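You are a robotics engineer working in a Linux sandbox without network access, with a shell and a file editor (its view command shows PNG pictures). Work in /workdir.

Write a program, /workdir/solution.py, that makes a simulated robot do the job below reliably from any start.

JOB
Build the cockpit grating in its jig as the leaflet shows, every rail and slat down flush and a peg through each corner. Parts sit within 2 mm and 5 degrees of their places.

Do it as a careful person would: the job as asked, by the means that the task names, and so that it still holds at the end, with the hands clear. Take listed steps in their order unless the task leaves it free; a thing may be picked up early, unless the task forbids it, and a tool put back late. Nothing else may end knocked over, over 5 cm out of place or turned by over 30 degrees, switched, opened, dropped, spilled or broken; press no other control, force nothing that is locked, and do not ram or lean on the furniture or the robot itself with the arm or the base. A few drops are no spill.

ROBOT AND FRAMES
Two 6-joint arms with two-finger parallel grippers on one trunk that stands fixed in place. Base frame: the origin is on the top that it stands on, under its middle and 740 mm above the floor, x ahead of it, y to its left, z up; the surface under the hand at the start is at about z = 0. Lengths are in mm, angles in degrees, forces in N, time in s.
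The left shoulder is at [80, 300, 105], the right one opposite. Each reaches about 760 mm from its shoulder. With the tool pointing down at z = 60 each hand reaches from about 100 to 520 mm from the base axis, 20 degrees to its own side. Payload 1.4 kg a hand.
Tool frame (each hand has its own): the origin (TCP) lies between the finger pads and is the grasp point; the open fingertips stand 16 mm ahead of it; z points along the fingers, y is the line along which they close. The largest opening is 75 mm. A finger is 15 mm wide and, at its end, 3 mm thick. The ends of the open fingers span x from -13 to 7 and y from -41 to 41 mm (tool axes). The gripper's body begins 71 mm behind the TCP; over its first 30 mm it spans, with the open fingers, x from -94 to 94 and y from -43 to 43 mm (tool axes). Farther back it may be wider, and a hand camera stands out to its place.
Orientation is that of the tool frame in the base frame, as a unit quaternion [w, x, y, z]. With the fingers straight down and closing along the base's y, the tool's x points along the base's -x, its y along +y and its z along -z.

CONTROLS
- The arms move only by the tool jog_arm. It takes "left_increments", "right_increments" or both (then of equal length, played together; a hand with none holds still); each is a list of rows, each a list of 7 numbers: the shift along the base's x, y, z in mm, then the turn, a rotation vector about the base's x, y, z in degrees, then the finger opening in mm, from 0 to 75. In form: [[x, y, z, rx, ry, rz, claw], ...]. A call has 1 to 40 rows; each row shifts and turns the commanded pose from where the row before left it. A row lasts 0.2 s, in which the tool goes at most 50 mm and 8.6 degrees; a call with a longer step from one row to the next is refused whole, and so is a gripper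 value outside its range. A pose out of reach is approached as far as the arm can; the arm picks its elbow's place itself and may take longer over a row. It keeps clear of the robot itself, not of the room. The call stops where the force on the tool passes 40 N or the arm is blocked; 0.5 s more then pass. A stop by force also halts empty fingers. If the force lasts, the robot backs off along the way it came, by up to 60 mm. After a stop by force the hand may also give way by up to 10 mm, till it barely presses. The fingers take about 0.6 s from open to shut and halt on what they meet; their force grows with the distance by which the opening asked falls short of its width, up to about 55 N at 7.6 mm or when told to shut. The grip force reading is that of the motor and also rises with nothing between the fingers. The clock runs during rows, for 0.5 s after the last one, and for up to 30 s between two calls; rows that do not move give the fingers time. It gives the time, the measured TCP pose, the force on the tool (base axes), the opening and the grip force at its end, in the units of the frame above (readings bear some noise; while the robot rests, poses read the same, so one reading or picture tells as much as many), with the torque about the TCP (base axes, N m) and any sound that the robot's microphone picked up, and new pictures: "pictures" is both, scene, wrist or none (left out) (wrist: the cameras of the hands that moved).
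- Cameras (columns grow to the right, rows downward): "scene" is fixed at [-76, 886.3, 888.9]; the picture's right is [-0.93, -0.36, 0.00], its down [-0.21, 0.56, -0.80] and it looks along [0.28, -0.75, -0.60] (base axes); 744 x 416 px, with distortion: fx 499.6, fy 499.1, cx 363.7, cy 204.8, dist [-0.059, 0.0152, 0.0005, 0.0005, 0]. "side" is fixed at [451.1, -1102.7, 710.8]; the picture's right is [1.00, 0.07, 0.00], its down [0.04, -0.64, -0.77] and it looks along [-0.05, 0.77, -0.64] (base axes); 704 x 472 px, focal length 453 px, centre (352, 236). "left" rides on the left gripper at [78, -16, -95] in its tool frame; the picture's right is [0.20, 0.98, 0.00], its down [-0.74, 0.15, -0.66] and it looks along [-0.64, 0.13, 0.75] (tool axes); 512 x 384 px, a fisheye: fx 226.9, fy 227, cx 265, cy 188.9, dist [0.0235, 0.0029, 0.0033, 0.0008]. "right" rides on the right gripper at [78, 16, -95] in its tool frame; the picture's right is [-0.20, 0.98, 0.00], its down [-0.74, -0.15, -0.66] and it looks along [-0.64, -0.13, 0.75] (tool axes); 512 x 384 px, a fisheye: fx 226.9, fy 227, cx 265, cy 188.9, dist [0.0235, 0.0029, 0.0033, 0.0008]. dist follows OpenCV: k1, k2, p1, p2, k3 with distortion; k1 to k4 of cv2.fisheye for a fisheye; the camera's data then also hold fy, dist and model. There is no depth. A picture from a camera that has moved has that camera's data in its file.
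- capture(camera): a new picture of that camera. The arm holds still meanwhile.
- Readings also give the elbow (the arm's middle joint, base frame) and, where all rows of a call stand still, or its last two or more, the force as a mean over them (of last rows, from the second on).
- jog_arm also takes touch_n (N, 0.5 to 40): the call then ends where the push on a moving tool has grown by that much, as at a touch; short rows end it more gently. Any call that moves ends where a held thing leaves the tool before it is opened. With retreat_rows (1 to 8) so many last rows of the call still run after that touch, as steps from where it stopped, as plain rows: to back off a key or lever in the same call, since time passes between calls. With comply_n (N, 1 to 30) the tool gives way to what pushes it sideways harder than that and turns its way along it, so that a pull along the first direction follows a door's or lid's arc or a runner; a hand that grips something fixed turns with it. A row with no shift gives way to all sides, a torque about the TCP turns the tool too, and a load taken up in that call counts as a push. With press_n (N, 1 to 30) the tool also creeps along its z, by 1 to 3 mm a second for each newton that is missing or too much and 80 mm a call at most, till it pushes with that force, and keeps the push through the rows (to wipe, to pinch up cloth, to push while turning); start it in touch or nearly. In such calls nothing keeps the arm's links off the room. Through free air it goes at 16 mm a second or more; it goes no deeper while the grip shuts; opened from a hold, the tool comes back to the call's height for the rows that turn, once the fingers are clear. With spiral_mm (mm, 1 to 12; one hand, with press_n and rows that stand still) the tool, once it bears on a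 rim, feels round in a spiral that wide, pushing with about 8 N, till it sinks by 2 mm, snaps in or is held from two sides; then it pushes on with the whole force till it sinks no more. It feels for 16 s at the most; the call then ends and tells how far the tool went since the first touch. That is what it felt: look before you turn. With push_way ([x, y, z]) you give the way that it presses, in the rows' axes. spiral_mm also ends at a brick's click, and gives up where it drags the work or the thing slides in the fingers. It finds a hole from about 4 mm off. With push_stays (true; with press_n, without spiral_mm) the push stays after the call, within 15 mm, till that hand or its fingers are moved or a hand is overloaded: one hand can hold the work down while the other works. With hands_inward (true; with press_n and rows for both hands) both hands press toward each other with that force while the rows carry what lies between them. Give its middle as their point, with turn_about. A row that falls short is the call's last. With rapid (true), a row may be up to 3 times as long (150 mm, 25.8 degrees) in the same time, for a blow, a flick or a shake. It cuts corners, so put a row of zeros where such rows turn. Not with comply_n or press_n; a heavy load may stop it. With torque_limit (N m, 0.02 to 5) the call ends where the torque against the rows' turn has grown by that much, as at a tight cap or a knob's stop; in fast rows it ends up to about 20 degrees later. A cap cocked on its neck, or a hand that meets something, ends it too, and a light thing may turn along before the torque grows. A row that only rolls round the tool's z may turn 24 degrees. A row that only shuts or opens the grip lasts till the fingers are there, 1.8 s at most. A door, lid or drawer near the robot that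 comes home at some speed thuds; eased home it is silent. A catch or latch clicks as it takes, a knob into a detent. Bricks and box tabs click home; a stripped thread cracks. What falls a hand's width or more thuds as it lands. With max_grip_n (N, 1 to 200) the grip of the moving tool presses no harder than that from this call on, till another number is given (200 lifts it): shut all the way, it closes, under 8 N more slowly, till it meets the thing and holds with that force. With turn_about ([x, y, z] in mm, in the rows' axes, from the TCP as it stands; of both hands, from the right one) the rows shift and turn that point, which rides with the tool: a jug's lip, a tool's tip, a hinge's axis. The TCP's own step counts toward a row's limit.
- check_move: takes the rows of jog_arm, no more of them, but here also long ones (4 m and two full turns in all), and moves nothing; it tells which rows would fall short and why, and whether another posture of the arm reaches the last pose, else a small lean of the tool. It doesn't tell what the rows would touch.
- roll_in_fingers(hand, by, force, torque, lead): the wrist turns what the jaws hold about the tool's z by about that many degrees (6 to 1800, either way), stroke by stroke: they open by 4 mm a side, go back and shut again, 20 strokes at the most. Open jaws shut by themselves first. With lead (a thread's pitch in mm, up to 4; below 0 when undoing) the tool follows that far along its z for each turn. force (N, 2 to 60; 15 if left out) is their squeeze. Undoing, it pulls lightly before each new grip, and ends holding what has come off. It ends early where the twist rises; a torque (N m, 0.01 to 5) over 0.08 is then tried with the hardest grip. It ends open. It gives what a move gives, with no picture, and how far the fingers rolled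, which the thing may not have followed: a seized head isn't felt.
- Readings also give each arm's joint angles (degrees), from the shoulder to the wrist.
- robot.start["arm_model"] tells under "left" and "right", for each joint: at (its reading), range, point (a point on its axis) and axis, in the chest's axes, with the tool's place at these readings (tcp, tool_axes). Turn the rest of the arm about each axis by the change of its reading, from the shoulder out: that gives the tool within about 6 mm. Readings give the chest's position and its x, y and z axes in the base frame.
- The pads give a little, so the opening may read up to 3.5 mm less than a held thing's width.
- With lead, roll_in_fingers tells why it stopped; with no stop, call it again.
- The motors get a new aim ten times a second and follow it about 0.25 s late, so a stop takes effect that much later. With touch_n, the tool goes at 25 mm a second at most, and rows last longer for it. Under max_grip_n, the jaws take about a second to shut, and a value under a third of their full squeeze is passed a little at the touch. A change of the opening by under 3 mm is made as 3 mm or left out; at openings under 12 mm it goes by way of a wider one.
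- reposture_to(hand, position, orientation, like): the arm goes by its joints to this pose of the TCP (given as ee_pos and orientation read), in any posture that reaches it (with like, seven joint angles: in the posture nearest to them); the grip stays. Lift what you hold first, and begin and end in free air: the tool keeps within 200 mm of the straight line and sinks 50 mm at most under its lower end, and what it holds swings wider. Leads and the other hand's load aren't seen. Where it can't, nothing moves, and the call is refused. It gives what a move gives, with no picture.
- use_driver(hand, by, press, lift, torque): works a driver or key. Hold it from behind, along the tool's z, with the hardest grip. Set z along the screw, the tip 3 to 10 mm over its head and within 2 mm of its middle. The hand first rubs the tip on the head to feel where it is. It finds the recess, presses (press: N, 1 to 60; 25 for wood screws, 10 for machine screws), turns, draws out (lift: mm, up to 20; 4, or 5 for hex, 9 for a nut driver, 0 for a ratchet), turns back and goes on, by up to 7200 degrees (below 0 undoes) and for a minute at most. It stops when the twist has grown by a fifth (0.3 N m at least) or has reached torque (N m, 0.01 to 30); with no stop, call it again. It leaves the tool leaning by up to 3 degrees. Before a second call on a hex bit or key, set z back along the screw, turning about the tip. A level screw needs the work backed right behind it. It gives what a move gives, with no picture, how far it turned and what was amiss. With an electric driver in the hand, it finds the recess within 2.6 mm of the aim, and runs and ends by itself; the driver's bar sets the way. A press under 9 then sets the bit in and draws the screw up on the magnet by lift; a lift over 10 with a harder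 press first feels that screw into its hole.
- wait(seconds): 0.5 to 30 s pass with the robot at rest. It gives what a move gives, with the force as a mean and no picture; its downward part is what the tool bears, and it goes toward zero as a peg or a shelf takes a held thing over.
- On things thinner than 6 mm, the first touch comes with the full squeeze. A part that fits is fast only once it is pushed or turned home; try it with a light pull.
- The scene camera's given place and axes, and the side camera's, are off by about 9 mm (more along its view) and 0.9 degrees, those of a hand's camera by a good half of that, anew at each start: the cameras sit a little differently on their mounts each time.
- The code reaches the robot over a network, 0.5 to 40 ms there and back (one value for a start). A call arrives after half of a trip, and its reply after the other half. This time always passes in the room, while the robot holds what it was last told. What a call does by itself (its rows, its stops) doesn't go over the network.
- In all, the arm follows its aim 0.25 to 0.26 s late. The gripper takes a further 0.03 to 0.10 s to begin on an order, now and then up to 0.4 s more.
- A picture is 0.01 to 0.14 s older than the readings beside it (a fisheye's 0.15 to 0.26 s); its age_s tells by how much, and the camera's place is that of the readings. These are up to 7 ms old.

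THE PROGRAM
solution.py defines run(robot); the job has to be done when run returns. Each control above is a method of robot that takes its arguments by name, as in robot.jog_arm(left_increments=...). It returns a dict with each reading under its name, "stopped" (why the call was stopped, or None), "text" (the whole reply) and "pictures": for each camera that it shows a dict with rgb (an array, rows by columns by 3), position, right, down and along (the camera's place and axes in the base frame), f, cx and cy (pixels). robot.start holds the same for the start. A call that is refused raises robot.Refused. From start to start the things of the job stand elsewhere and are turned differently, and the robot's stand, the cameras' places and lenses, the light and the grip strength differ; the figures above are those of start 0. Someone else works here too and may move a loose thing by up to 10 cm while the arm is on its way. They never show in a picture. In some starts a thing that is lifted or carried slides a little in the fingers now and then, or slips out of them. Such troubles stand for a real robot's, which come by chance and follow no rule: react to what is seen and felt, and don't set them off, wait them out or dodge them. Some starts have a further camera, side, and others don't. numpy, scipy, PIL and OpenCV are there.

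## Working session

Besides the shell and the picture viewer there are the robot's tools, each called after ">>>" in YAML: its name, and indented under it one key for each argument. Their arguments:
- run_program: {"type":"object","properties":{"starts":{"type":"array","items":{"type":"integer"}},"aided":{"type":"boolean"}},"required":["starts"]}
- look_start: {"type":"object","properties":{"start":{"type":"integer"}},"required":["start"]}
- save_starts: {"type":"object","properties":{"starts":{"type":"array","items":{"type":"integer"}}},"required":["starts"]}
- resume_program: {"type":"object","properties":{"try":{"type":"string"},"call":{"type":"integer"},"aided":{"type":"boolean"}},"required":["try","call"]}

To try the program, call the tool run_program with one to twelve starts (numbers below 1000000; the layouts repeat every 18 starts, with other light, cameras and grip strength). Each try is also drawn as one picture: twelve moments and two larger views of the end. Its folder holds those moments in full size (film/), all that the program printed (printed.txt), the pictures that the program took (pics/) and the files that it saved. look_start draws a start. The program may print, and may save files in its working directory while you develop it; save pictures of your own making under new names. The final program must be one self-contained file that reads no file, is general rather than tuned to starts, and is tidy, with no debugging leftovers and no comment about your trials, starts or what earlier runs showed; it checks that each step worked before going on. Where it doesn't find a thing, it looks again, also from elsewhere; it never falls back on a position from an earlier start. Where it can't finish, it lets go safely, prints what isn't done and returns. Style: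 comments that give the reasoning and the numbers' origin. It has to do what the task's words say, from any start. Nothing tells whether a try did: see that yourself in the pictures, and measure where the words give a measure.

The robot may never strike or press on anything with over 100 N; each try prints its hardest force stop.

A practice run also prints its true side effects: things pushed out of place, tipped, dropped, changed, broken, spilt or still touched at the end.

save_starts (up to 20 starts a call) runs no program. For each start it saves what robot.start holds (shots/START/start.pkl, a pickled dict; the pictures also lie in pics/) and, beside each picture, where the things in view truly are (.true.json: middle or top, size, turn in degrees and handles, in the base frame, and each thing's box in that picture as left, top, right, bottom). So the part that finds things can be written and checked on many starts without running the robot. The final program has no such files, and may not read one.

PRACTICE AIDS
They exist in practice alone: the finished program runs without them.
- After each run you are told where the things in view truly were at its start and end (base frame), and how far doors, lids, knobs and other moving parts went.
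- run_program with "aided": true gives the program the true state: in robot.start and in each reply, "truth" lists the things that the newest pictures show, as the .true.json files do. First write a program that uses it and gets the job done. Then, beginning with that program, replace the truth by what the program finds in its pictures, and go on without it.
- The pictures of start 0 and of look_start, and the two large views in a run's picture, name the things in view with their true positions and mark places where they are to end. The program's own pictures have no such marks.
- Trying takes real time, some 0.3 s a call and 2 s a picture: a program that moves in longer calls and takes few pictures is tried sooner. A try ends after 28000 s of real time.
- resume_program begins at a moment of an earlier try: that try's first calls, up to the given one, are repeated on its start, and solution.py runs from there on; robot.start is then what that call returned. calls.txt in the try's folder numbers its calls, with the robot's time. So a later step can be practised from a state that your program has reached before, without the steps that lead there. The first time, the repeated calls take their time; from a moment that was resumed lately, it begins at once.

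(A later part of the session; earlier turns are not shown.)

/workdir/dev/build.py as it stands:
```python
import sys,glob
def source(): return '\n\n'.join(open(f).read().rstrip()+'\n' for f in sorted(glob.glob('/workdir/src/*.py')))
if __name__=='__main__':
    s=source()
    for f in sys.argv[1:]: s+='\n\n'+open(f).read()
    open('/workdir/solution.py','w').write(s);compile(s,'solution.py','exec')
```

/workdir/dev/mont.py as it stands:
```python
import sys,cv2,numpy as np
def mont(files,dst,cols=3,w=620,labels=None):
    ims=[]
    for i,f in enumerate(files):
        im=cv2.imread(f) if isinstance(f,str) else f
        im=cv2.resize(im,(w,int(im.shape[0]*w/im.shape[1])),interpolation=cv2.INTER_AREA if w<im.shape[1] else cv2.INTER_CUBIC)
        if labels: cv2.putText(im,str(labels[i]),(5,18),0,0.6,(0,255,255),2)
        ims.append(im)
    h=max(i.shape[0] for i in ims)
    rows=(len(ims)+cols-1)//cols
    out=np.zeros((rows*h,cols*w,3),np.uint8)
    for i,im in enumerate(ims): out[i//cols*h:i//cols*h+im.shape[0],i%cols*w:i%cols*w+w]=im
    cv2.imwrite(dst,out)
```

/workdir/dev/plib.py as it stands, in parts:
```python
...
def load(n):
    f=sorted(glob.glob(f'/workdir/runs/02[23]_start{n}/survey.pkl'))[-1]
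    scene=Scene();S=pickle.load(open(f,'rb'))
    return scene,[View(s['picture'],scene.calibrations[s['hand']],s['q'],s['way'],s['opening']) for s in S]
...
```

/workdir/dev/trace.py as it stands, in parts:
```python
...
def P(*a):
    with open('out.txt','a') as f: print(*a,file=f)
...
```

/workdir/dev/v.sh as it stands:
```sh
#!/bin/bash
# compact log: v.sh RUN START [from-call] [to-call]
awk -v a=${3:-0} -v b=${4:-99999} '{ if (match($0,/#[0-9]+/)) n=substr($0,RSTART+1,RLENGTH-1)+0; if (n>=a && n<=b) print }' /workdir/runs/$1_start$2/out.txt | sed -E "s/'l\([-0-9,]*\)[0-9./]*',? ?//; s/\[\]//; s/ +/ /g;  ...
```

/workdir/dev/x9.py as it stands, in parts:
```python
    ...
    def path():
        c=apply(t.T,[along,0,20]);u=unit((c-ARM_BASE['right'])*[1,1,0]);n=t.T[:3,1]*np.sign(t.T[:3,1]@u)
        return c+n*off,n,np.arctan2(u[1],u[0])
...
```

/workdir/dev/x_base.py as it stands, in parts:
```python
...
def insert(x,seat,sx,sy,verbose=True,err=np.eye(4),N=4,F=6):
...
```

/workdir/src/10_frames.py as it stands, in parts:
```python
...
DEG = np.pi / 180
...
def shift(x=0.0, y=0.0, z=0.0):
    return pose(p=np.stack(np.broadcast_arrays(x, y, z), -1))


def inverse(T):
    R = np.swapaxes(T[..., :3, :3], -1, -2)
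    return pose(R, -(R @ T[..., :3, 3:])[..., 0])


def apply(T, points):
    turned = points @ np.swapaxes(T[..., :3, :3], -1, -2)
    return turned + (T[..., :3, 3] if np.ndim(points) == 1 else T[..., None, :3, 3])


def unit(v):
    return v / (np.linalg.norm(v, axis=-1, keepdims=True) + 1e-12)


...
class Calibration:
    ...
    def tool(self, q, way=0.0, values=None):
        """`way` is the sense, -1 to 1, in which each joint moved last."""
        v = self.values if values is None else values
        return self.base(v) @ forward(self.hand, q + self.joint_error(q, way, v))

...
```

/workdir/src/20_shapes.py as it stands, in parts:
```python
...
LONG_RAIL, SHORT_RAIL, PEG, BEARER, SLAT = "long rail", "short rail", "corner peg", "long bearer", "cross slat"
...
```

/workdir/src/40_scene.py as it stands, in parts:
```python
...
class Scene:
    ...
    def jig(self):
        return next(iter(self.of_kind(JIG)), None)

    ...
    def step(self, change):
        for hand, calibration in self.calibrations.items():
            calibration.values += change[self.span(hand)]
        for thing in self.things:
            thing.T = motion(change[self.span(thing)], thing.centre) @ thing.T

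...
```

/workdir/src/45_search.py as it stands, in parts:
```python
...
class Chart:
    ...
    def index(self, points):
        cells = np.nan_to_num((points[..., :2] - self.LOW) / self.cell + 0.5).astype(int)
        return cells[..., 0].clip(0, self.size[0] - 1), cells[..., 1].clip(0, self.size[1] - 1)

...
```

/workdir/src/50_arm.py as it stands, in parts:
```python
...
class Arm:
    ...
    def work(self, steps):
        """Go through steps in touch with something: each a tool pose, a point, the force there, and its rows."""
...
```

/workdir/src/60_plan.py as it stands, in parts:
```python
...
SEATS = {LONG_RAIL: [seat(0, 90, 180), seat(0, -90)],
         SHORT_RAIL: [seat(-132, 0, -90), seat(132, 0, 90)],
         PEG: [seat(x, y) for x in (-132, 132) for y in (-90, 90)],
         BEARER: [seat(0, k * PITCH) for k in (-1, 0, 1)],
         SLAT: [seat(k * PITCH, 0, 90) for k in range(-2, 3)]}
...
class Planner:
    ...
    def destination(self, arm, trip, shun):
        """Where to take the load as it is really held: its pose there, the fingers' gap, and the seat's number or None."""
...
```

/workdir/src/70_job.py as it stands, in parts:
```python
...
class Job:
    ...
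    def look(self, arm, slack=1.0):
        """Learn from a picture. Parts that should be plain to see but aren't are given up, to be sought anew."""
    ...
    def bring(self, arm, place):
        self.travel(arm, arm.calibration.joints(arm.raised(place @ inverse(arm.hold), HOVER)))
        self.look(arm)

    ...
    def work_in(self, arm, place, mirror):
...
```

View /tmp/a.png

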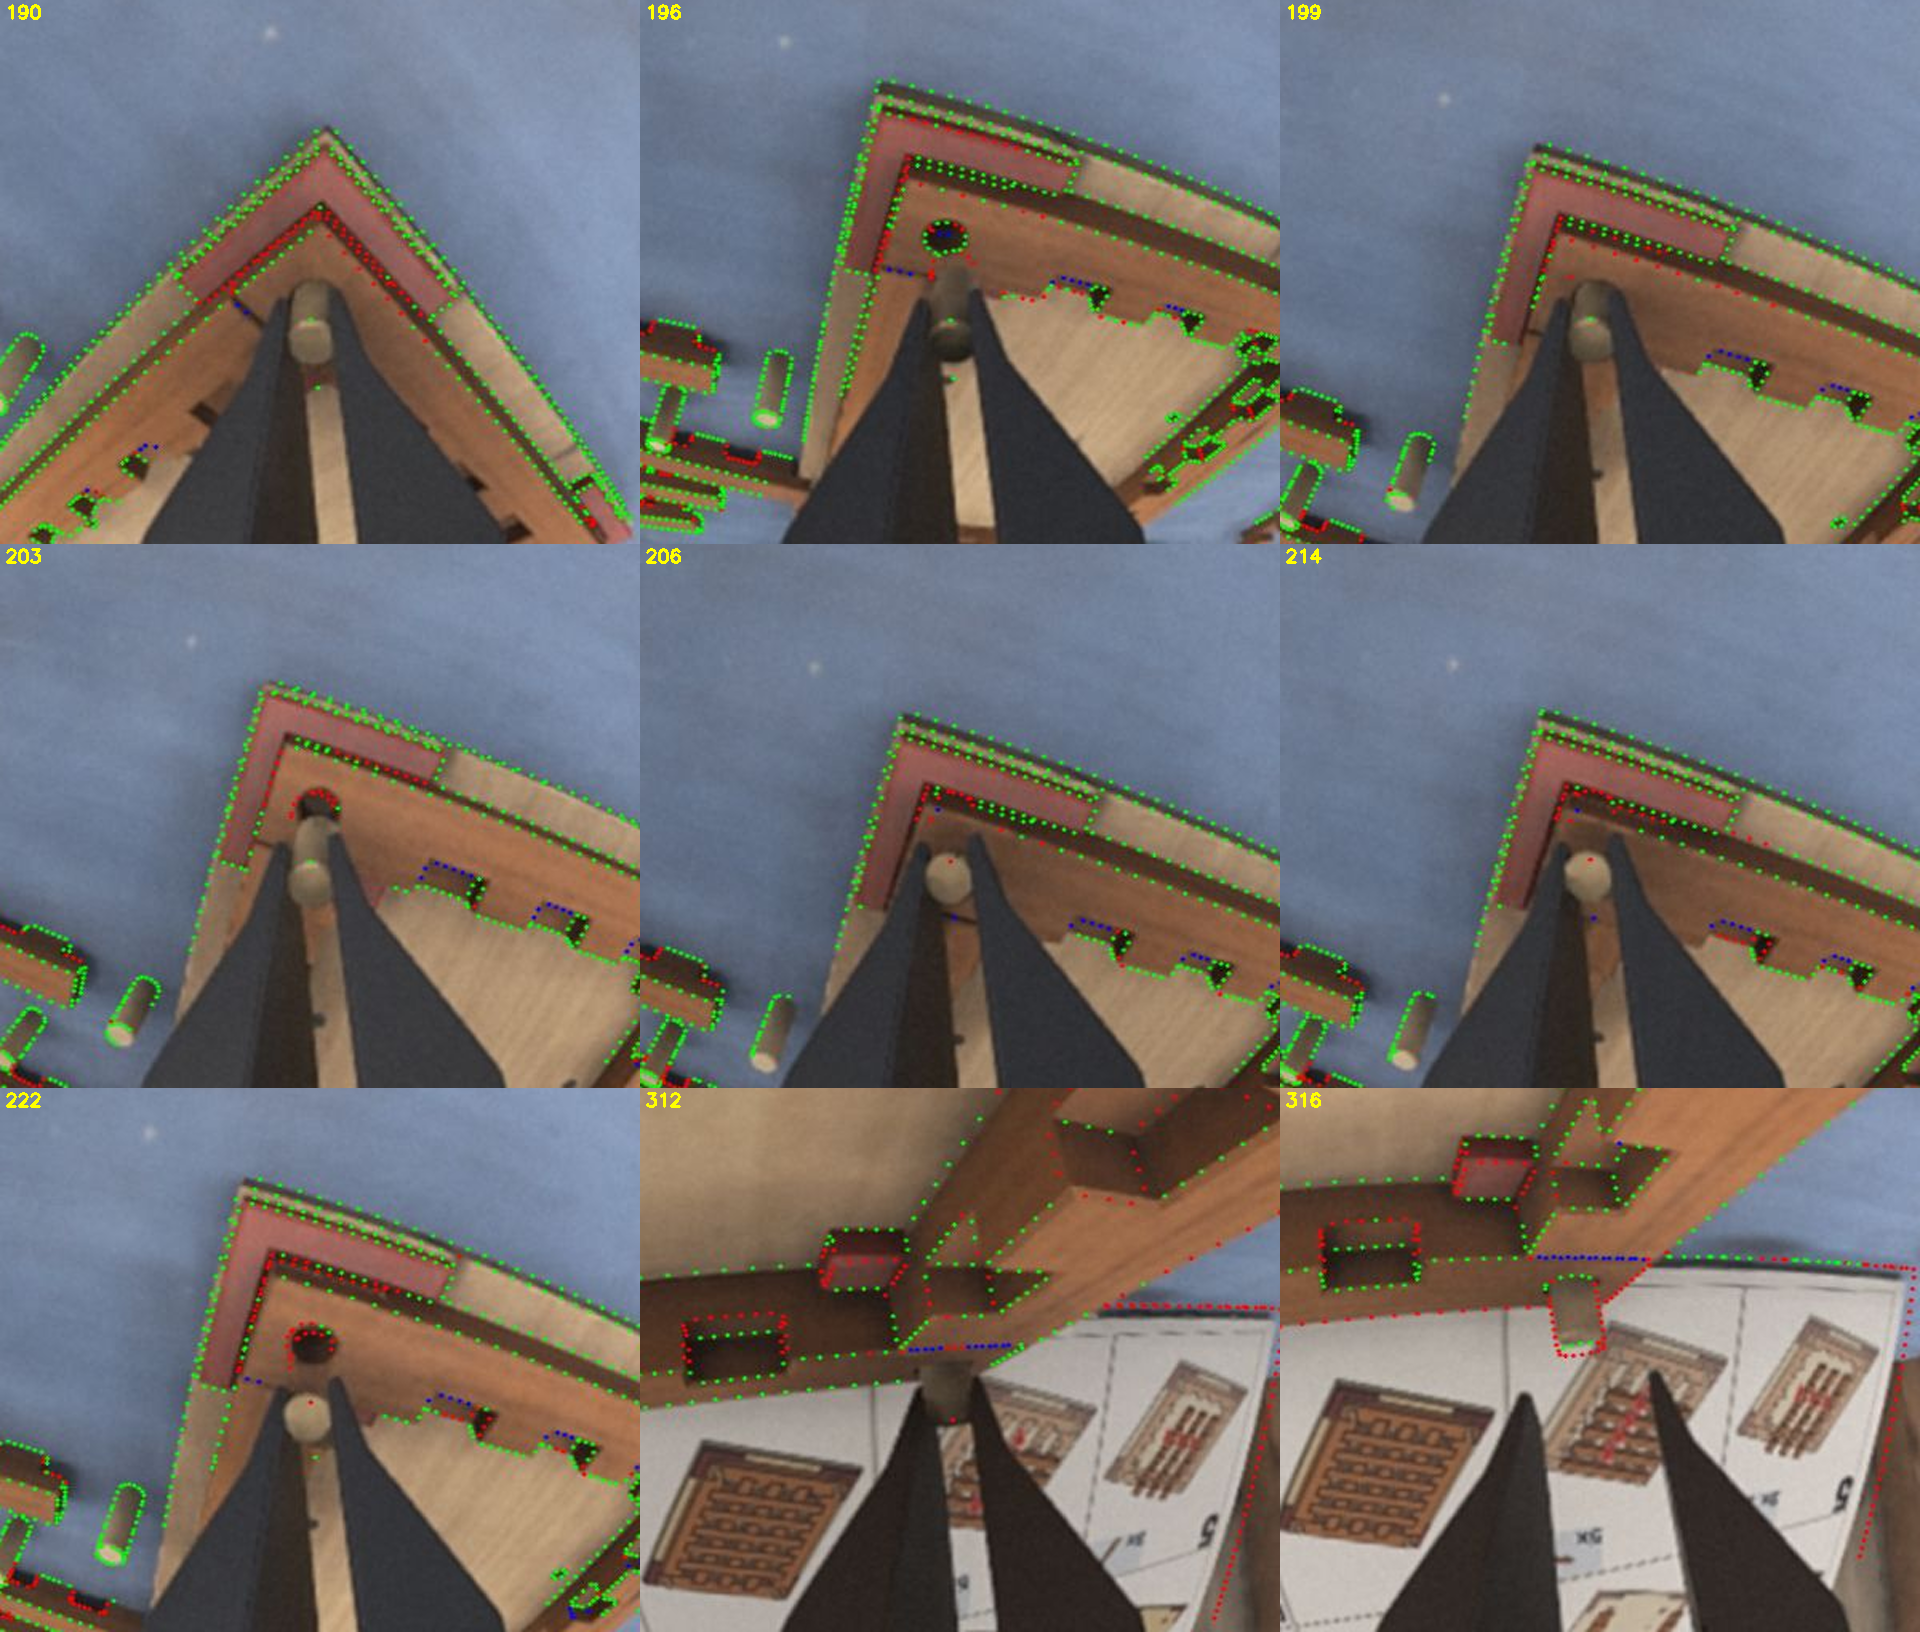

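```bash
cd /workdir && dev/v.sh 024 1 | grep -v "^ look [0-9]* drift [0-9. ]*\(\[.*\]\)\? *$" | grep -v "glide miss [01]" | sed -E "s/ \['.*//" | head -120; dev/v.sh 024 1 | tail -8
```

```text
#50 t77 SURVEYED absent {} leads fingers []
#50 t77 FETCH lr(321,52) right tip [29.5 -0 4.2] tilt 0 askew -0 spots 0 q [ 52. 42. -19. -24. 1. -59.]
 gripped 31.6
 look 63 drift 0.12 0.6 hold [-2.2 -0.1 0.9|0.1 -0.3 0.2] 0.86/99
#63 t111 PUTIN long rail 0 gap 9.0 q [ 30 31. -5. -27. 1. -29.]
 look 65 drift 0.08 1.1 hold [-2.2 -0.1 0.8|0.1 -0.3 0.1] 0.80/102
 #65 t114 WORK (-1, 1)
 look 68 drift 0.07 0.7 hold [-2.0 -0.0 0.6|0.3 -0.3 0.1] 0.63/103 
 at [-4.9 4.7 18.9|7.2 0.9 -0.2]
 look 72 drift 0.24 2.2 hold [-2.1 -0.1 0.7|0.5 -0.4 0.0] 0.52/100
 END [0.4 0.7 -0.8|0.6 -0.1 0.0] F [1.0, 0.1, 6.6]
 #76 t132 ACCEPT? lr(393,-102) [1. 0.9] ('truth', [394.0, -101.0, 22.0], 0, [12.0, 32.0])
#76 t132 FETCH lr(342,-27) right tip [29.5 -0 4.2] tilt 0 askew 0 spots 71 q [ 43. 32. -3. -30 1. -42.]
 gripped 31.6
 look 85 drift 0.13 0.4 hold [-0.4 0.1 0.5|1.5 -0.1 0.1] 0.70/101 
#85 t142 SETDOWN [164.7 -757.9 0.0|0.0 0.0 11.6] 9.0
 look 87 drift 0.14 0.5 hold [-0.2 0.2 -0.1|1.6 -0.4 0.1] 0.81/89 
#93 t156 FETCH lr(164,-759) right tip [16.5 0 4.5] tilt 10 askew 0 spots 0 q [-73. 48. -33. -18. 9. 87.]
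 gripped 31.4
 look 106 drift 0.06 0.8 hold [1.3 0.1 0.9|0.2 -0.1 -0.1] 0.66/129
#106 t174 PUTIN long rail 1 gap 9.0 q [ 4. 20 11. -42. -1. -2.]
 look 108 drift 0.03 0.6 hold [1.2 0.1 1.0|0.2 -0.1 -0.1] 0.67/128 
 #108 t179 WORK (-1, 1)
 look 113 drift 0.11 0.5 hold [1.2 0.1 0.9|0.3 0.1 -0.0] 0.60/127 
 at [-5.2 3.6 20.6|6.8 1.4 -0.1]
 look 117 drift 0.32 1.9 hold [1.6 0.2 0.4|0.6 0.8 -0.0] 0.58/133
 END [-0.2 -0.5 0.1|-0.3 0.3 -0.0] F [-1.7, 0.6, 5.8]
 #121 t199 ACCEPT? lr(393,-281) [0.8 0.4] ('truth', [395.0, -281.0, 22.0], 0, [12.0, 32.0])
#121 t199 FETCH sr(157,-503) right tip [29.5 -0 4.2] tilt 0 askew 0 spots 0 q [-62. -3. 41. -40 -1. 45.]
 gripped 31.4
 look 130 drift 0.06 0.1 hold [-0.6 0.1 -1.5|0.8 -0.4 -0.4] 0.77/117
#130 t210 PUTIN short rail 0 gap 9.0 q [ 33. -3. 38. -36. 1. 58.]
 look 132 drift 0.14 0.3 hold [-0.5 0.2 -1.8|0.9 -0.1 -0.3] 0.56/88
 #132 t215 WORK (-1, -1)
 look 134 drift 0.06 0.2 hold [-0.5 0.2 -1.8|1.0 -0.0 -0.3] 0.60/75
 at [-3.1 -5.4 23.4|-0.1 1.5 -0.0]
 look 139 drift 0.33 1.9 hold [-0.6 0.2 -1.7|1.2 -0.3 -0.2] 0.40/86
 END [0.4 1.0 -0.6|0.3 -0.3 0.1] F [1.1, 2.5, 7.0]
 #143 t233 ACCEPT? sr(262,-190) [ 1.1 -0.5] ('truth', [264.0, -190.0, 22.0], 0, [12.0, 32.0])
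#143 t233 FETCH sr(202,-332) right tip [-12.5 0 4.2] tilt 0 askew 0 spots 0 q [-35. -21. 55. -35. -1. -61.]
 gripped 31.4
 look 153 drift 0.17 0.4 hold [-1.2 0.1 -0.4|0.8 -0.1 0.6] 0.77/89
#153 t249 PUTIN short rail 1 gap 9.0 q [ 7. 45. -29. -19. 0 -95.]
 look 155 drift 0.21 1.1 hold [-1.2 0.1 -0.3|1.1 -0.2 0.6] 0.73/81
 #155 t253 WORK (1, -1)
 look 160 drift 0.05 0.6 hold [-1.3 0.1 -0.2|1.3 -0.3 0.6] 0.64/74 
 at [4.1 -4.4 23.0|-0.0 -1.4 -0.1]
 glide miss 5.0 [0.0 2.0 -4.3|-0.5 0.0 -0.0]
 look 166 drift 0.49 3.2 hold [-1.2 0.0 -0.3|1.5 -0.3 0.6] 0.70/73 
 END [-0.8 1.0 -0.3|0.4 0.0 -0.0] F [-0.7, 0.9, 4.7]
 #170 t275 ACCEPT? sr(525,-192) [ 0.9 -0.4] ('truth', [526.0, -191.0, 22.0], 0, [12.0, 32.0])
#170 t275 FETCH cp(511,-338) right tip [-4. 0 19.2] tilt 0 askew -0 spots 0 q [ 1. 45. -27. -19. -0 78.]
 gripped 10.4
 look 180 drift 0.10 0.2 hold [-0.4 0.1 -0.2|-0.0 -0.3 0.0] 0.50/11
#180 t290 PUTIN corner peg 2 gap 9.0 q [ 8. 43. -29. -16. -0 98.]
 look 182 drift 0.05 0.4 hold [-0.3 0.0 -0.2|0.0 -0.4 0.0] 0.12/11
 #182 t293 WORK (-1, -1)
 look 184 drift 0.37 0.9 hold [-0.3 0.1 -0.2|-0.0 -0.2 -0.0] 0.07/11
 at [-2.4 -0.1 31.4|0.1 12.9 0.3]
 glide miss 4.7 [1.6 0.3 -4.3|0.0 0.2 -0.0]
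 look 190 drift 0.54 3.4 hold [-0.4 0.0 -0.2|-0.0 -0.2 -0.0] 0.24/2
 END [-0.5 1.2 -0.4|0.6 0.2 -0.1] F [-0.1, -0.5, 7.2]
 #194 t310 ACCEPT? cp(524,-282) [ 1.1 -0.8] ('truth', [526.0, -281.0, 29.0], 0, [12.0, 46.0])
#194 t310 FETCH cp(437,-317) right tip [-4. 0 19.2] tilt 0 askew 0 spots 0 q [ -9. 25. 4. -31. -0 -87.]
 gripped 10.4
 look 203 drift 0.05 0.4 hold [-0.2 -0.1 0.1|0.1 -0.4 -0.0] 0.81/11 
#203 t325 PUTIN corner peg 0 gap 9.0 q [ -7. -14. 43. -30 0 -82.]
 look 205 drift 0.10 1.7 hold [-0.1 -0.1 0.1|0.1 -0.5 -0.0] 0.04/11
 #205 t327 WORK (1, -1)
 look 207 drift 0.26 1.1 hold [-0.1 -0.1 0.2|0.1 -0.6 -0.0] 0.08/11
 at [4.1 -0.1 31.6|-0.0 -13.0 0.0]
 look 210 drift 0.22 2.5 hold [-0.1 -0.1 0.2|0.1 -0.6 -0.0] 0.36/2
 END [-0.5 0.3 9.9|0.3 -0.1 0.3] F [-1.5, -1.8, 15.6]
 #212 t340 WORK (-1, -1)
 look 214 drift 0.20 0.2 hold [-0.1 -0.1 0.2|0.1 -0.7 -0.0] 0.05/11
 at [-3.7 0.1 31.7|0.1 12.5 0.2]
 look 217 drift 0.15 1.5 hold [-0.2 -0.1 0.2|0.1 -0.6 -0.0] 0.57/2 
 END [0.5 -0.2 -0.3|-0.2 0.5 -0.2] F [0.5, -1.3, 7.0]
 #221 t353 ACCEPT? cp(261,-279) [ 0.7 -0.1] ('truth', [263.0, -279.0, 29.0], 0, [12.0, 46.0])
#221 t353 FETCH cp(547,-458) right tip [-5.6 0 20 ] tilt 10 askew 0 spots 0 q [ -26. 54. -42. -16. 9. -100.]
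 glide miss 2.1 [-2.0 -0.6 0.2|0.3 -0.0 0.2]
 gripped 10.4
 look 233 drift 0.33 0.5 hold [1.2 -0.3 -0.4|0.2 -0.3 0.0] 0.76/7
#233 t366 PUTIN corner peg 3 gap 9.0 q [ 15. 50 -38. -16. 10 -104.]
 look 235 drift 0.09 0.8 hold [1.2 -0.4 -0.5|0.3 -0.3 0.0] 0.29/7 
 #235 t370 WORK (-1, -1)
 look 238 drift 0.16 0.4 hold [1.2 -0.4 -0.6|0.4 -0.1 0.1] 0.24/7
 at [-4.1 -1.2 31.9|0.1 13.2 0.3]
 glide miss 3.1 [-2.0 1.6 -1.4|-0.4 -0.0 0.5]
 look 244 drift 0.34 4.0 hold [1.2 -0.3 -0.7|0.5 -0.0 0.1] 0.65/2
 END [-0.3 -0.2 1.8|-0.2 -0.2 -0.2] F [4.8, 0.7, 8.3]
 #248 t388 ACCEPT? cp(526,-101) [0.9 0.2] ('truth', [527.0, -99.0, 29.0], 0, [12.0, 46.0])
#248 t388 FETCH cp(563,-694) right tip [ 5.6 0 20.1] tilt 57 askew -0 spots 0 q [-45. 53. -26. -79. 30 25.]
 gripped 10.4
 look 262 drift 0.29 0.5 hold [-1.6 -0.1 0.1|0.0 -0.0 0.0] 0.04/19
#262 t405 PUTIN corner peg 1 gap 5.5 q [ 27. -26. 66. -88. 39. 32.]
 look 264 drift 0.27 1.0 hold [-1.7 0.2 -0.6|0.1 3.6 -0.0] 0.47/18
 #264 t411 WORK (-1, -1)
 look 267 drift 0.21 0.7 hold [-6.4 -0.4 3.5|-0.5 17.1 1.3] 0.87/27
 at [-5.6 1.4 32.3|1.2 26.6 -0.2]
 !! 270 stopped in row 18 (right hand): the force on the tool passed its limit at 49 N (the readings are from after the stop); the commanded pose is now the measured one 
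 #270 t421 MISHAP <run_path>.Mishap: the arm was stopped
 #270 t421 MISHAP <run_path>.Mishap: there is no place for the part
 #270 t421 MISHAP <run_path>.Mishap: there is no place for the part
 #270 t421 MISHAP <run_path>.Mishap: there is no place for the part
 #270 t421 MISHAP <run_path>.Mishap: there is no place for the part
 #270 t421 MISHAP <run_path>.Mishap: there is no place for the part
 #270 t421 MISHAP <run_path>.Mishap: there is no place for the part
 #270 t421 MISHAP <run_path>.Mishap: there is no place for the part
 #270 t421 MISHAP <run_path>.Mishap: there is no place for the part
 #270 t421 MISHAP <run_path>.Mishap: there is no place for the part
 #270 t421 MISHAP <run_path>.Mishap: there is no place for the part
 #270 t421 MISHAP <run_path>.Mishap: there is no place for the part
 #270 t421 MISHAP <run_path>.Mishap: there is no place for the part
 #270 t421 MISHAP <run_path>.Mishap: there is no place for the part
 #270 t421 MISHAP <run_path>.Mishap: there is no place for the part
 #270 t421 MISHAP <run_path>.Mishap: there is no place for the part
 #270 t421 MISHAP <run_path>.Mishap: there is no place for the part
 #270 t421 MISHAP <run_path>.Mishap: there is no place for the part
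 #270 t421 MISHAP <run_path>.Mishap: there is no place for the part
 #270 t421 MISHAP <run_path>.Mishap: there is no place for the part
 #270 t421 MISHAP <run_path>.Mishap: there is no place for the part
 #270 t421 MISHAP <run_path>.Mishap: there is no place for the part
 #270 t421 MISHAP <run_path>.Mishap: there is no place for the part
 #270 t421 MISHAP <run_path>.Mishap: there is no place for the part
 #270 t421 MISHAP <run_path>.Mishap: there is no place for the part
 #270 t421 MISHAP <run_path>.Mishap: there is no place for the part
#272 t459 END cpu 1467 mem 227 open {'corner peg': [1], 'long bearer': [0, 1, 2], 'cross slat': [0, 1, 2, 3, 4]}
```

```bash
cd /workdir && python -c "
import sys,cv2;sys.path.insert(0,'dev')
from mont import mont
import glob
fs=sorted(glob.glob('runs/024_start1/o02[5-7]*.jpg'));print(fs)
mont(fs[-6:],'/tmp/a.png',3,640,[f[-8:-4] for f in fs[-6:]])"; dev/v.sh 024 1 248 272 | head -20
```

```text
['runs/024_start1/o0250.jpg', 'runs/024_start1/o0252.jpg', 'runs/024_start1/o0262.jpg', 'runs/024_start1/o0264.jpg', 'runs/024_start1/o0267.jpg']
 #248 t388 ACCEPT? cp(526,-101) [0.9 0.2] ('truth', [527.0, -99.0, 29.0], 0, [12.0, 46.0])
#248 t388 FETCH cp(563,-694) right tip [ 5.6 0 20.1] tilt 57 askew -0 spots 0 q [-45. 53. -26. -79. 30 25.]
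 look 250 drift 0.17 0.2 
 look 252 drift 0.29 0.8 
 glide miss 1.6 
 gripped 10.4
 look 262 drift 0.29 0.5 hold [-1.6 -0.1 0.1|0.0 -0.0 0.0] 0.04/19 ['cp(562,-694)0.04/19']
#262 t405 PUTIN corner peg 1 gap 5.5 q [ 27. -26. 66. -88. 39. 32.]
 look 264 drift 0.27 1.0 hold [-1.7 0.2 -0.6|0.1 3.6 -0.0] 0.47/18 ['lb(481,311)0.55/70', 'cp(526,-102)0.36/13', 'cp(263,-105)0.47/18']
 #264 t411 WORK (-1, -1)
 look 267 drift 0.21 0.7 hold [-6.4 -0.4 3.5|-0.5 17.1 1.3] 0.87/27 ['cp(526,-102)0.46/17']
 at [-5.6 1.4 32.3|1.2 26.6 -0.2]
 glide miss 1.2 
 !! 270 stopped in row 18 (right hand): the force on the tool passed its limit at 49 N (the readings are from after the stop); the commanded pose is now the measured one 
 #270 t421 MISHAP <run_path>.Mishap: the arm was stopped
 #270 t421 MISHAP <run_path>.Mishap: there is no place for the part
 #270 t421 MISHAP <run_path>.Mishap: there is no place for the part
 #270 t421 MISHAP <run_path>.Mishap: there is no place for the part
 #270 t421 MISHAP <run_path>.Mishap: there is no place for the part
 #270 t421 MISHAP <run_path>.Mishap: there is no place for the part
```

View /tmp/a.png

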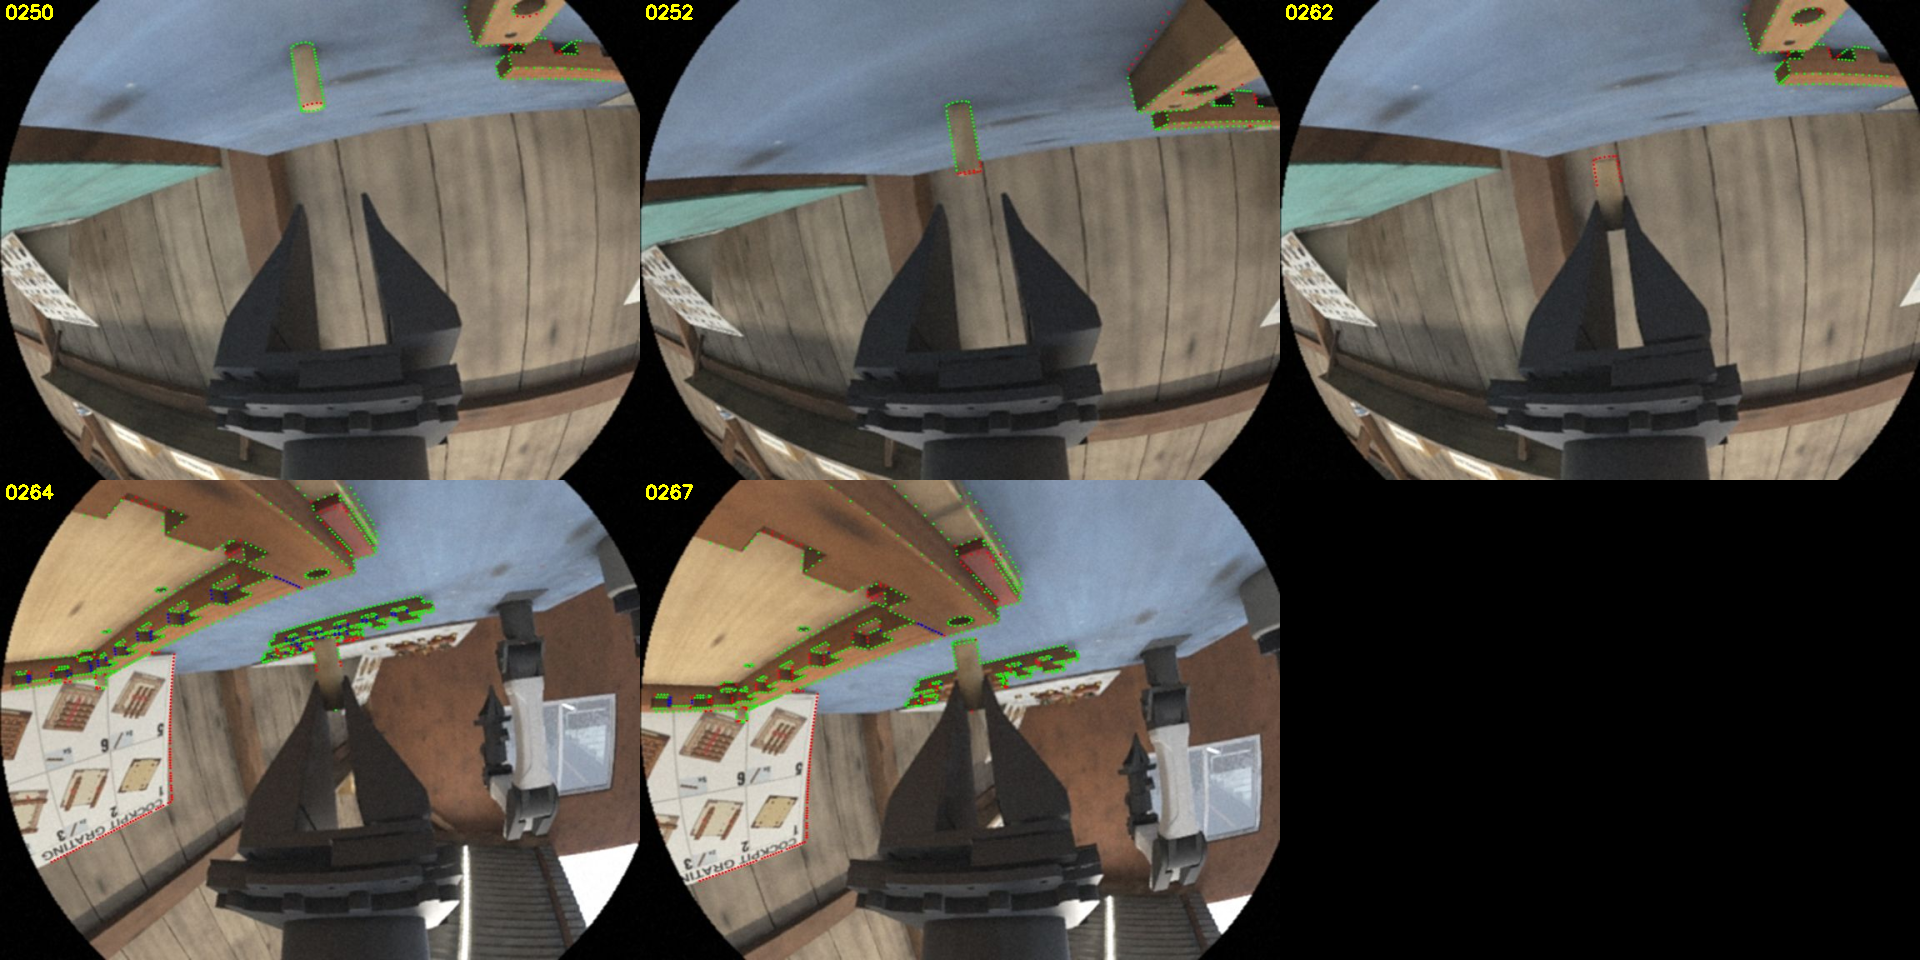

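```bash
cd /workdir
cat > dev/z.py <<'E'
RESUME='024_start12/state_151.pkl'
def MAIN(j):
    j.step();arm=j.active
    place,gap,number=j.planner.destination(arm,j.trip,[])
    thing=arm.load.thing
    place = shift(z=(j.scene.jig.T @ SEATS[thing.kind][number])[2, 3] - min(apply(place, thing.box)[:, 2])) @ place
    j.bring(arm,place)
    full=fitting_steps
    globals()['fitting_steps']=lambda *a:full(*a)[:3]
    j.work_in(arm,place,(1,-1))
    J=j.scene.jig.T[:3,:3];sx,sy=np.sign(SEATS[PEG][number][:2,3])
    d=J@unit(np.array([-sx,sy,0.]));e=np.cross([0,0,1],d);Z=np.array([0,0,1.])
    def go(rows):
        arm.work([(shift(z=z)@place@inverse(arm.hold),place[:3,3]+[0,0,max(z,10)],a*d+b*e-f*Z,n) for z,a,b,f,n in rows])
        return (inverse(place)@arm.tool@arm.hold)[:3,3]
    P('stage1',go([(14,0,0,0,2)]))
    end=[(0,0,0,4,3),(0,0,0,4,1)]
    V={'old':[(10,0,0,4,3)]+[(6,4*np.cos(a),4*np.sin(a),5,2) for a in np.arange(5)*np.pi/2]+end,
       'rub':[(12,-4,0,0,2),(9,-4,0,1,2),(9,5,0,1,4),(8,-5,0,1,4),(8,0,5,1,3),(8,0,-5,1,4),(7,5,0,1,3),(6,0,0,2,2)]+end,
       'corner':[(14,5,0,0,3),(9,5,0,1,3),(8,-4,0,1,5),(7,0,0,2,2)]+end,
       'plain':[(10,0,0,2,3)]+end}
    for ang in (180,135,225,90,270,180,0):
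        for k,v in V.items():
            c,s=6*np.cos(ang*DEG),6*np.sin(ang*DEG)
            a=go([(14.5,0,0,0,3),(14.5,0,0,0,1)])
            if not 11.5<a[2]<17: a=go([(14.5+.7*(14.5-a[2]),0,0,0,2)])
            b=go([(14.5,c,s,0,3),(14.5,c,s,0,1),(14.5,0,0,0,2)])
            r=go(v)
            P(ang,k,'start z %.1f'%b[2],'end',r,'OK' if r[2]<5 else 'stuck')
            if b[2]>19: return
    j._place=place;j.look(arm,6)
E
python dev/build.py dev/trace.py dev/z.py; ls runs | tail -5
```

```text
023_start4
023_start9
024_start0
024_start1
024_start12
```

>>> resume_program:
  try: "024_start12"
  call: 151
  aided: true

```text
start 12: the program ran to its end; ended at 474 s after 103 calls; force stops 0; side effects: grating end is still touched; grating peg is still touched; picture: runs/025_start12/film.png
truly, at the start (base frame, mm): long rail middle [357.0, -25.0, 10.0], turned 173.0 degrees; long rail middle [395.0, 44.0, 10.0], turned 0.0 degrees; short rail middle [139.0, -524.0, 10.0], turned -160.0 degrees; short rail middle [313.0, -459.0, 10.0], turned 90.0 degrees; corner peg middle [374.0, -328.0, 17.0], turned -37.0 degrees; corner peg middle [238.0, -384.0, 17.0], turned 79.0 degrees; corner peg middle [667.0, -527.0, 17.0], turned 132.0 degrees; corner peg middle [417.0, -383.0, 17.0], turned 118.0 degrees; long bearer middle [413.0, 115.0, 10.0], turned -4.0 degrees; long bearer middle [270.0, 315.0, 10.0], turned -25.0 degrees; long bearer middle [357.0, 204.0, 10.0], turned 0.0 degrees; cross slat middle [368.0, -441.0, 10.0], turned -94.0 degrees; cross slat middle [467.0, -388.0, 11.0], turned 81.0 degrees; cross slat middle [538.0, -693.0, 10.0], turned -180.0 degrees; cross slat middle [515.0, -445.0, 10.0], turned -90.0 degrees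; cross slat middle [587.0, -465.0, 10.0], turned -78.0 degrees
truly, at the end (base frame, mm): long rail middle [396.0, -99.0, 22.0], turned 180.0 degrees; long rail middle [394.0, -280.0, 22.0], turned 0.0 degrees; short rail middle [527.0, -191.0, 22.0], turned 90.0 degrees; short rail middle [263.0, -190.0, 22.0], turned -90.0 degrees; corner peg middle [374.0, -328.0, 17.0], turned -37.0 degrees; corner peg middle [262.0, -280.0, 29.0], turned 106.0 degrees; corner peg middle [667.0, -527.0, 17.0], turned 132.0 degrees; corner peg middle [417.0, -383.0, 17.0], turned 118.0 degrees; long bearer middle [413.0, 115.0, 10.0], turned -4.0 degrees; long bearer middle [270.0, 315.0, 10.0], turned -25.0 degrees; long bearer middle [357.0, 204.0, 10.0], turned 0.0 degrees; cross slat middle [368.0, -441.0, 10.0], turned -94.0 degrees; cross slat middle [467.0, -388.0, 11.0], turned 81.0 degrees; cross slat middle [538.0, -693.0, 10.0], turned -180.0 degrees; cross slat middle [515.0, -445.0, 10.0], turned -90.0 degrees; cross slat middle [587.0, -465.0, 10.0], turned -78.0 degrees
```

```bash
cd /workdir && grep -v look runs/025_start12/out.txt | cut -c1-110
```

```text
#151 t0 FETCH cp(234,-386) right tip [-4.   0.  19.2] tilt 0 askew 0 spots 0 q [-18.  -7.  42. -36.  -0.  40.]
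    glide miss 1.2 
    gripped 10.4
   #164 t269 WORK (1, -1)
      at [3.7 1.6 31.7|-0.1 -12.6 0.7]
    glide miss 0.7 
stage1 [-2.2 -0.2 12.6]
180 old start z 14.1 end [-1.1 -1.2 -0.6] OK
180 rub start z 13.4 end [-0.2  0.1 -0.6] OK
180 corner start z 14.9 end [ 0.7  1.4 -0.6] OK
180 plain start z 14.9 end [ 0.1  0.7 -0.6] OK
135 old start z 15.6 end [-0.2 -0.8 -0.6] OK
135 rub start z 16.2 end [-0.2  0.3 -0.7] OK
135 corner start z 15.6 end [ 0.5  1.6 -0.9] OK
135 plain start z 16.1 end [ 0.2  0.7 -0.6] OK
225 old start z 12.6 end [-0.1 -0.7 -0.9] OK
225 rub start z 13.4 end [ 0.3  0.2 -0.7] OK
225 corner start z 14.0 end [ 1.   1.6 -0.8] OK
225 plain start z 13.0 end [ 0.2  0.7 -0.8] OK
90 old start z 16.3 end [-0.2 -0.7 -1.2] OK
90 rub start z 14.4 end [-1.1  0.2 -1.1] OK
90 corner start z 15.6 end [ 0.9  1.7 -1.1] OK
90 plain start z 16.3 end [-0.4  1.   7.6] stuck
270 old start z 13.3 end [ 0.5 -1.2 -1. ] OK
270 rub start z 12.7 end [ 0.4  0.5 -1.1] OK
270 corner start z 13.2 end [ 1.3  1.2 -1. ] OK
270 plain start z 13.8 end [-0.1  0.5 -1.1] OK
180 old start z 14.0 end [-0.7 -0.5 -1.2] OK
180 rub start z 13.5 end [ 0.1  0.3 -1.1] OK
180 corner start z 14.1 end [ 0.5  1.1 -1.2] OK
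180 plain start z 13.3 end [ 0.2  0.7 -1.1] OK
0 old start z 15.8 end [ 0.5 -0.8 -1.2] OK
0 rub start z 14.2 end [-0.4  0.8 -1. ] OK
0 corner start z 14.5 end [ 0.3  1.3 -1.3] OK
0 plain start z 14.6 end [ 0.3  1.3 -1.1] OK
      END [-0.3 0.6 -0.6|0.6 -0.8 -0.5] F [1.2, -0.1, 5.5]
#254 t474 END cpu 3 mem 181 open {'corner peg': [0, 1, 2, 3], 'long bearer': [0, 1, 2], 'cross slat': [0, 1, 2
```

```bash
cd /workdir && python - <<'E'
s=open('dev/z.py').read()
i=s.index("    V={")
s=s[:i]+'''    V={'old':[(6,4*np.cos(a),4*np.sin(a),5,2) for a in np.arange(5)*np.pi/2]+end,
       'rub':[(9,-4,0,1,2),(9,5,0,1,4),(8,-5,0,1,4),(8,0,5,1,3),(8,0,-5,1,4),(7,5,0,1,3),(6,0,0,2,2)]+end,
       'corner':[(14,0,0,-1,2),(14,5,0,0,3),(9,5,0,1,3),(8,-4,0,1,5),(7,0,0,2,2)]+end,
       'circle':[(10-k*.35,5*np.cos(k*np.pi/2),5*np.sin(k*np.pi/2),k*.2,2) for k in range(9)]+end}
    for ang in (180,135,225,90,270,45,315):
        for k,v in V.items():
            c,s=6*np.cos(ang*DEG),6*np.sin(ang*DEG)
            a=go([(14.5,0,0,0,3),(14.5,0,0,0,1)])
            if not 11.5<a[2]<17: a=go([(14.5+.7*(14.5-a[2]),0,0,0,2)])
            b=go([(14.5,c,s,0,3),(14.5,c,s,0,1),(7,c,s,4,3),(7,0,0,4,2)])
            if b[2]<5: P(ang,'went in',b);break
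            r=go(v)
            P(ang,k,'start',b,'end',r,'OK' if r[2]<5 else 'stuck')
            if b[2]>19: return
    j._place=place;j.look(arm,6)
'''
open('dev/z.py','w').write(s)
E
python dev/build.py dev/trace.py dev/z.py
```

```text
(no output)
```

>>> resume_program:
  try: "024_start12"
  call: 151

```text
start 12: the program ran to its end; ended at 406 s after 70 calls; force stops 0; side effects: grating peg is still touched; picture: runs/026_start12/film.png
truly, at the start (base frame, mm): long rail middle [357.0, -25.0, 10.0], turned 173.0 degrees; long rail middle [395.0, 44.0, 10.0], turned 0.0 degrees; short rail middle [139.0, -524.0, 10.0], turned -160.0 degrees; short rail middle [313.0, -459.0, 10.0], turned 90.0 degrees; corner peg middle [374.0, -328.0, 17.0], turned -37.0 degrees; corner peg middle [238.0, -384.0, 17.0], turned 79.0 degrees; corner peg middle [667.0, -527.0, 17.0], turned 132.0 degrees; corner peg middle [417.0, -383.0, 17.0], turned 118.0 degrees; long bearer middle [413.0, 115.0, 10.0], turned -4.0 degrees; long bearer middle [270.0, 315.0, 10.0], turned -25.0 degrees; long bearer middle [357.0, 204.0, 10.0], turned 0.0 degrees; cross slat middle [368.0, -441.0, 10.0], turned -94.0 degrees; cross slat middle [467.0, -388.0, 11.0], turned 81.0 degrees; cross slat middle [538.0, -693.0, 10.0], turned -180.0 degrees; cross slat middle [515.0, -445.0, 10.0], turned -90.0 degrees; cross slat middle [587.0, -465.0, 10.0], turned -78.0 degrees
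truly, at the end (base frame, mm): long rail middle [396.0, -99.0, 22.0], turned 180.0 degrees; long rail middle [394.0, -280.0, 22.0], turned 0.0 degrees; short rail middle [527.0, -191.0, 22.0], turned 90.0 degrees; short rail middle [262.0, -189.0, 22.0], turned -90.0 degrees; corner peg middle [374.0, -328.0, 17.0], turned -37.0 degrees; corner peg middle [263.0, -279.0, 34.0], turned 105.0 degrees; corner peg middle [667.0, -527.0, 17.0], turned 132.0 degrees; corner peg middle [417.0, -383.0, 17.0], turned 118.0 degrees; long bearer middle [413.0, 115.0, 10.0], turned -4.0 degrees; long bearer middle [270.0, 315.0, 10.0], turned -25.0 degrees; long bearer middle [357.0, 204.0, 10.0], turned 0.0 degrees; cross slat middle [368.0, -441.0, 10.0], turned -94.0 degrees; cross slat middle [467.0, -388.0, 11.0], turned 81.0 degrees; cross slat middle [538.0, -693.0, 10.0], turned -180.0 degrees; cross slat middle [515.0, -445.0, 10.0], turned -90.0 degrees; cross slat middle [587.0, -465.0, 10.0], turned -78.0 degrees
```

```bash
cd /workdir && grep -v look runs/026_start12/out.txt | cut -c1-110 | tail -n +7
```

```text
stage1 [-2.6  0.4 15.2]
180 old start [-2.3  3.9  9.7] end [-3.3  0.8  8.3] stuck
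180 rub start [-2.2  4.1  8.8] end [-2.9 -0.   7.4] stuck
180 corner start [-2.1  3.3  8.5] end [-1.5  3.   7.7] stuck
180 circle start [-1.6  3.8  8.5] end [-2.3  0.2  6.3] stuck
135 old start [1.5 1.8 8. ] end [-1.2  0.4 -1.5] OK
135 rub start [3.4 2.  8.4] end [ 0.   1.5 -1.3] OK
135 corner start [3.3 2.5 8. ] end [1.2 1.9 6.7] stuck
135 circle start [3.9 1.9 8.1] end [ 0.8 -0.7  7.2] stuck
225 old start [0.1 2.3 7.5] end [0.9 2.  0.2] OK
225 rub start [0.3 2.4 6.4] end [ 0.5  0.1 -1.5] OK
225 corner start [-0.1  2.5  7.3] end [0.6 2.  6.9] stuck
225 circle start [-0.1  2.7  7.4] end [ 0.2  0.6 -1.9] OK
90 old start [2.2 1.6 5.1] end [ 0.4  1.1 -2.2] OK
90 went in [2.2 2.1 2.9]
270 went in [-0.2  2.7  4.3]
45 old start [0.9 1.1 5.1] end [ 0.5  0.5 -2.5] OK
45 went in [0.3 1.4 4.7]
315 went in [-0.9  2.   2.9]
      END [0.3 0.6 4.5|0.8 -0.2 0.3] F [0.5, -0.1, 2.0]
#221 t406 END cpu 3 mem 182 open {'corner peg': [0, 1, 2, 3], 'long bearer': [0, 1, 2], 'cross slat': [0, 1, 2
```

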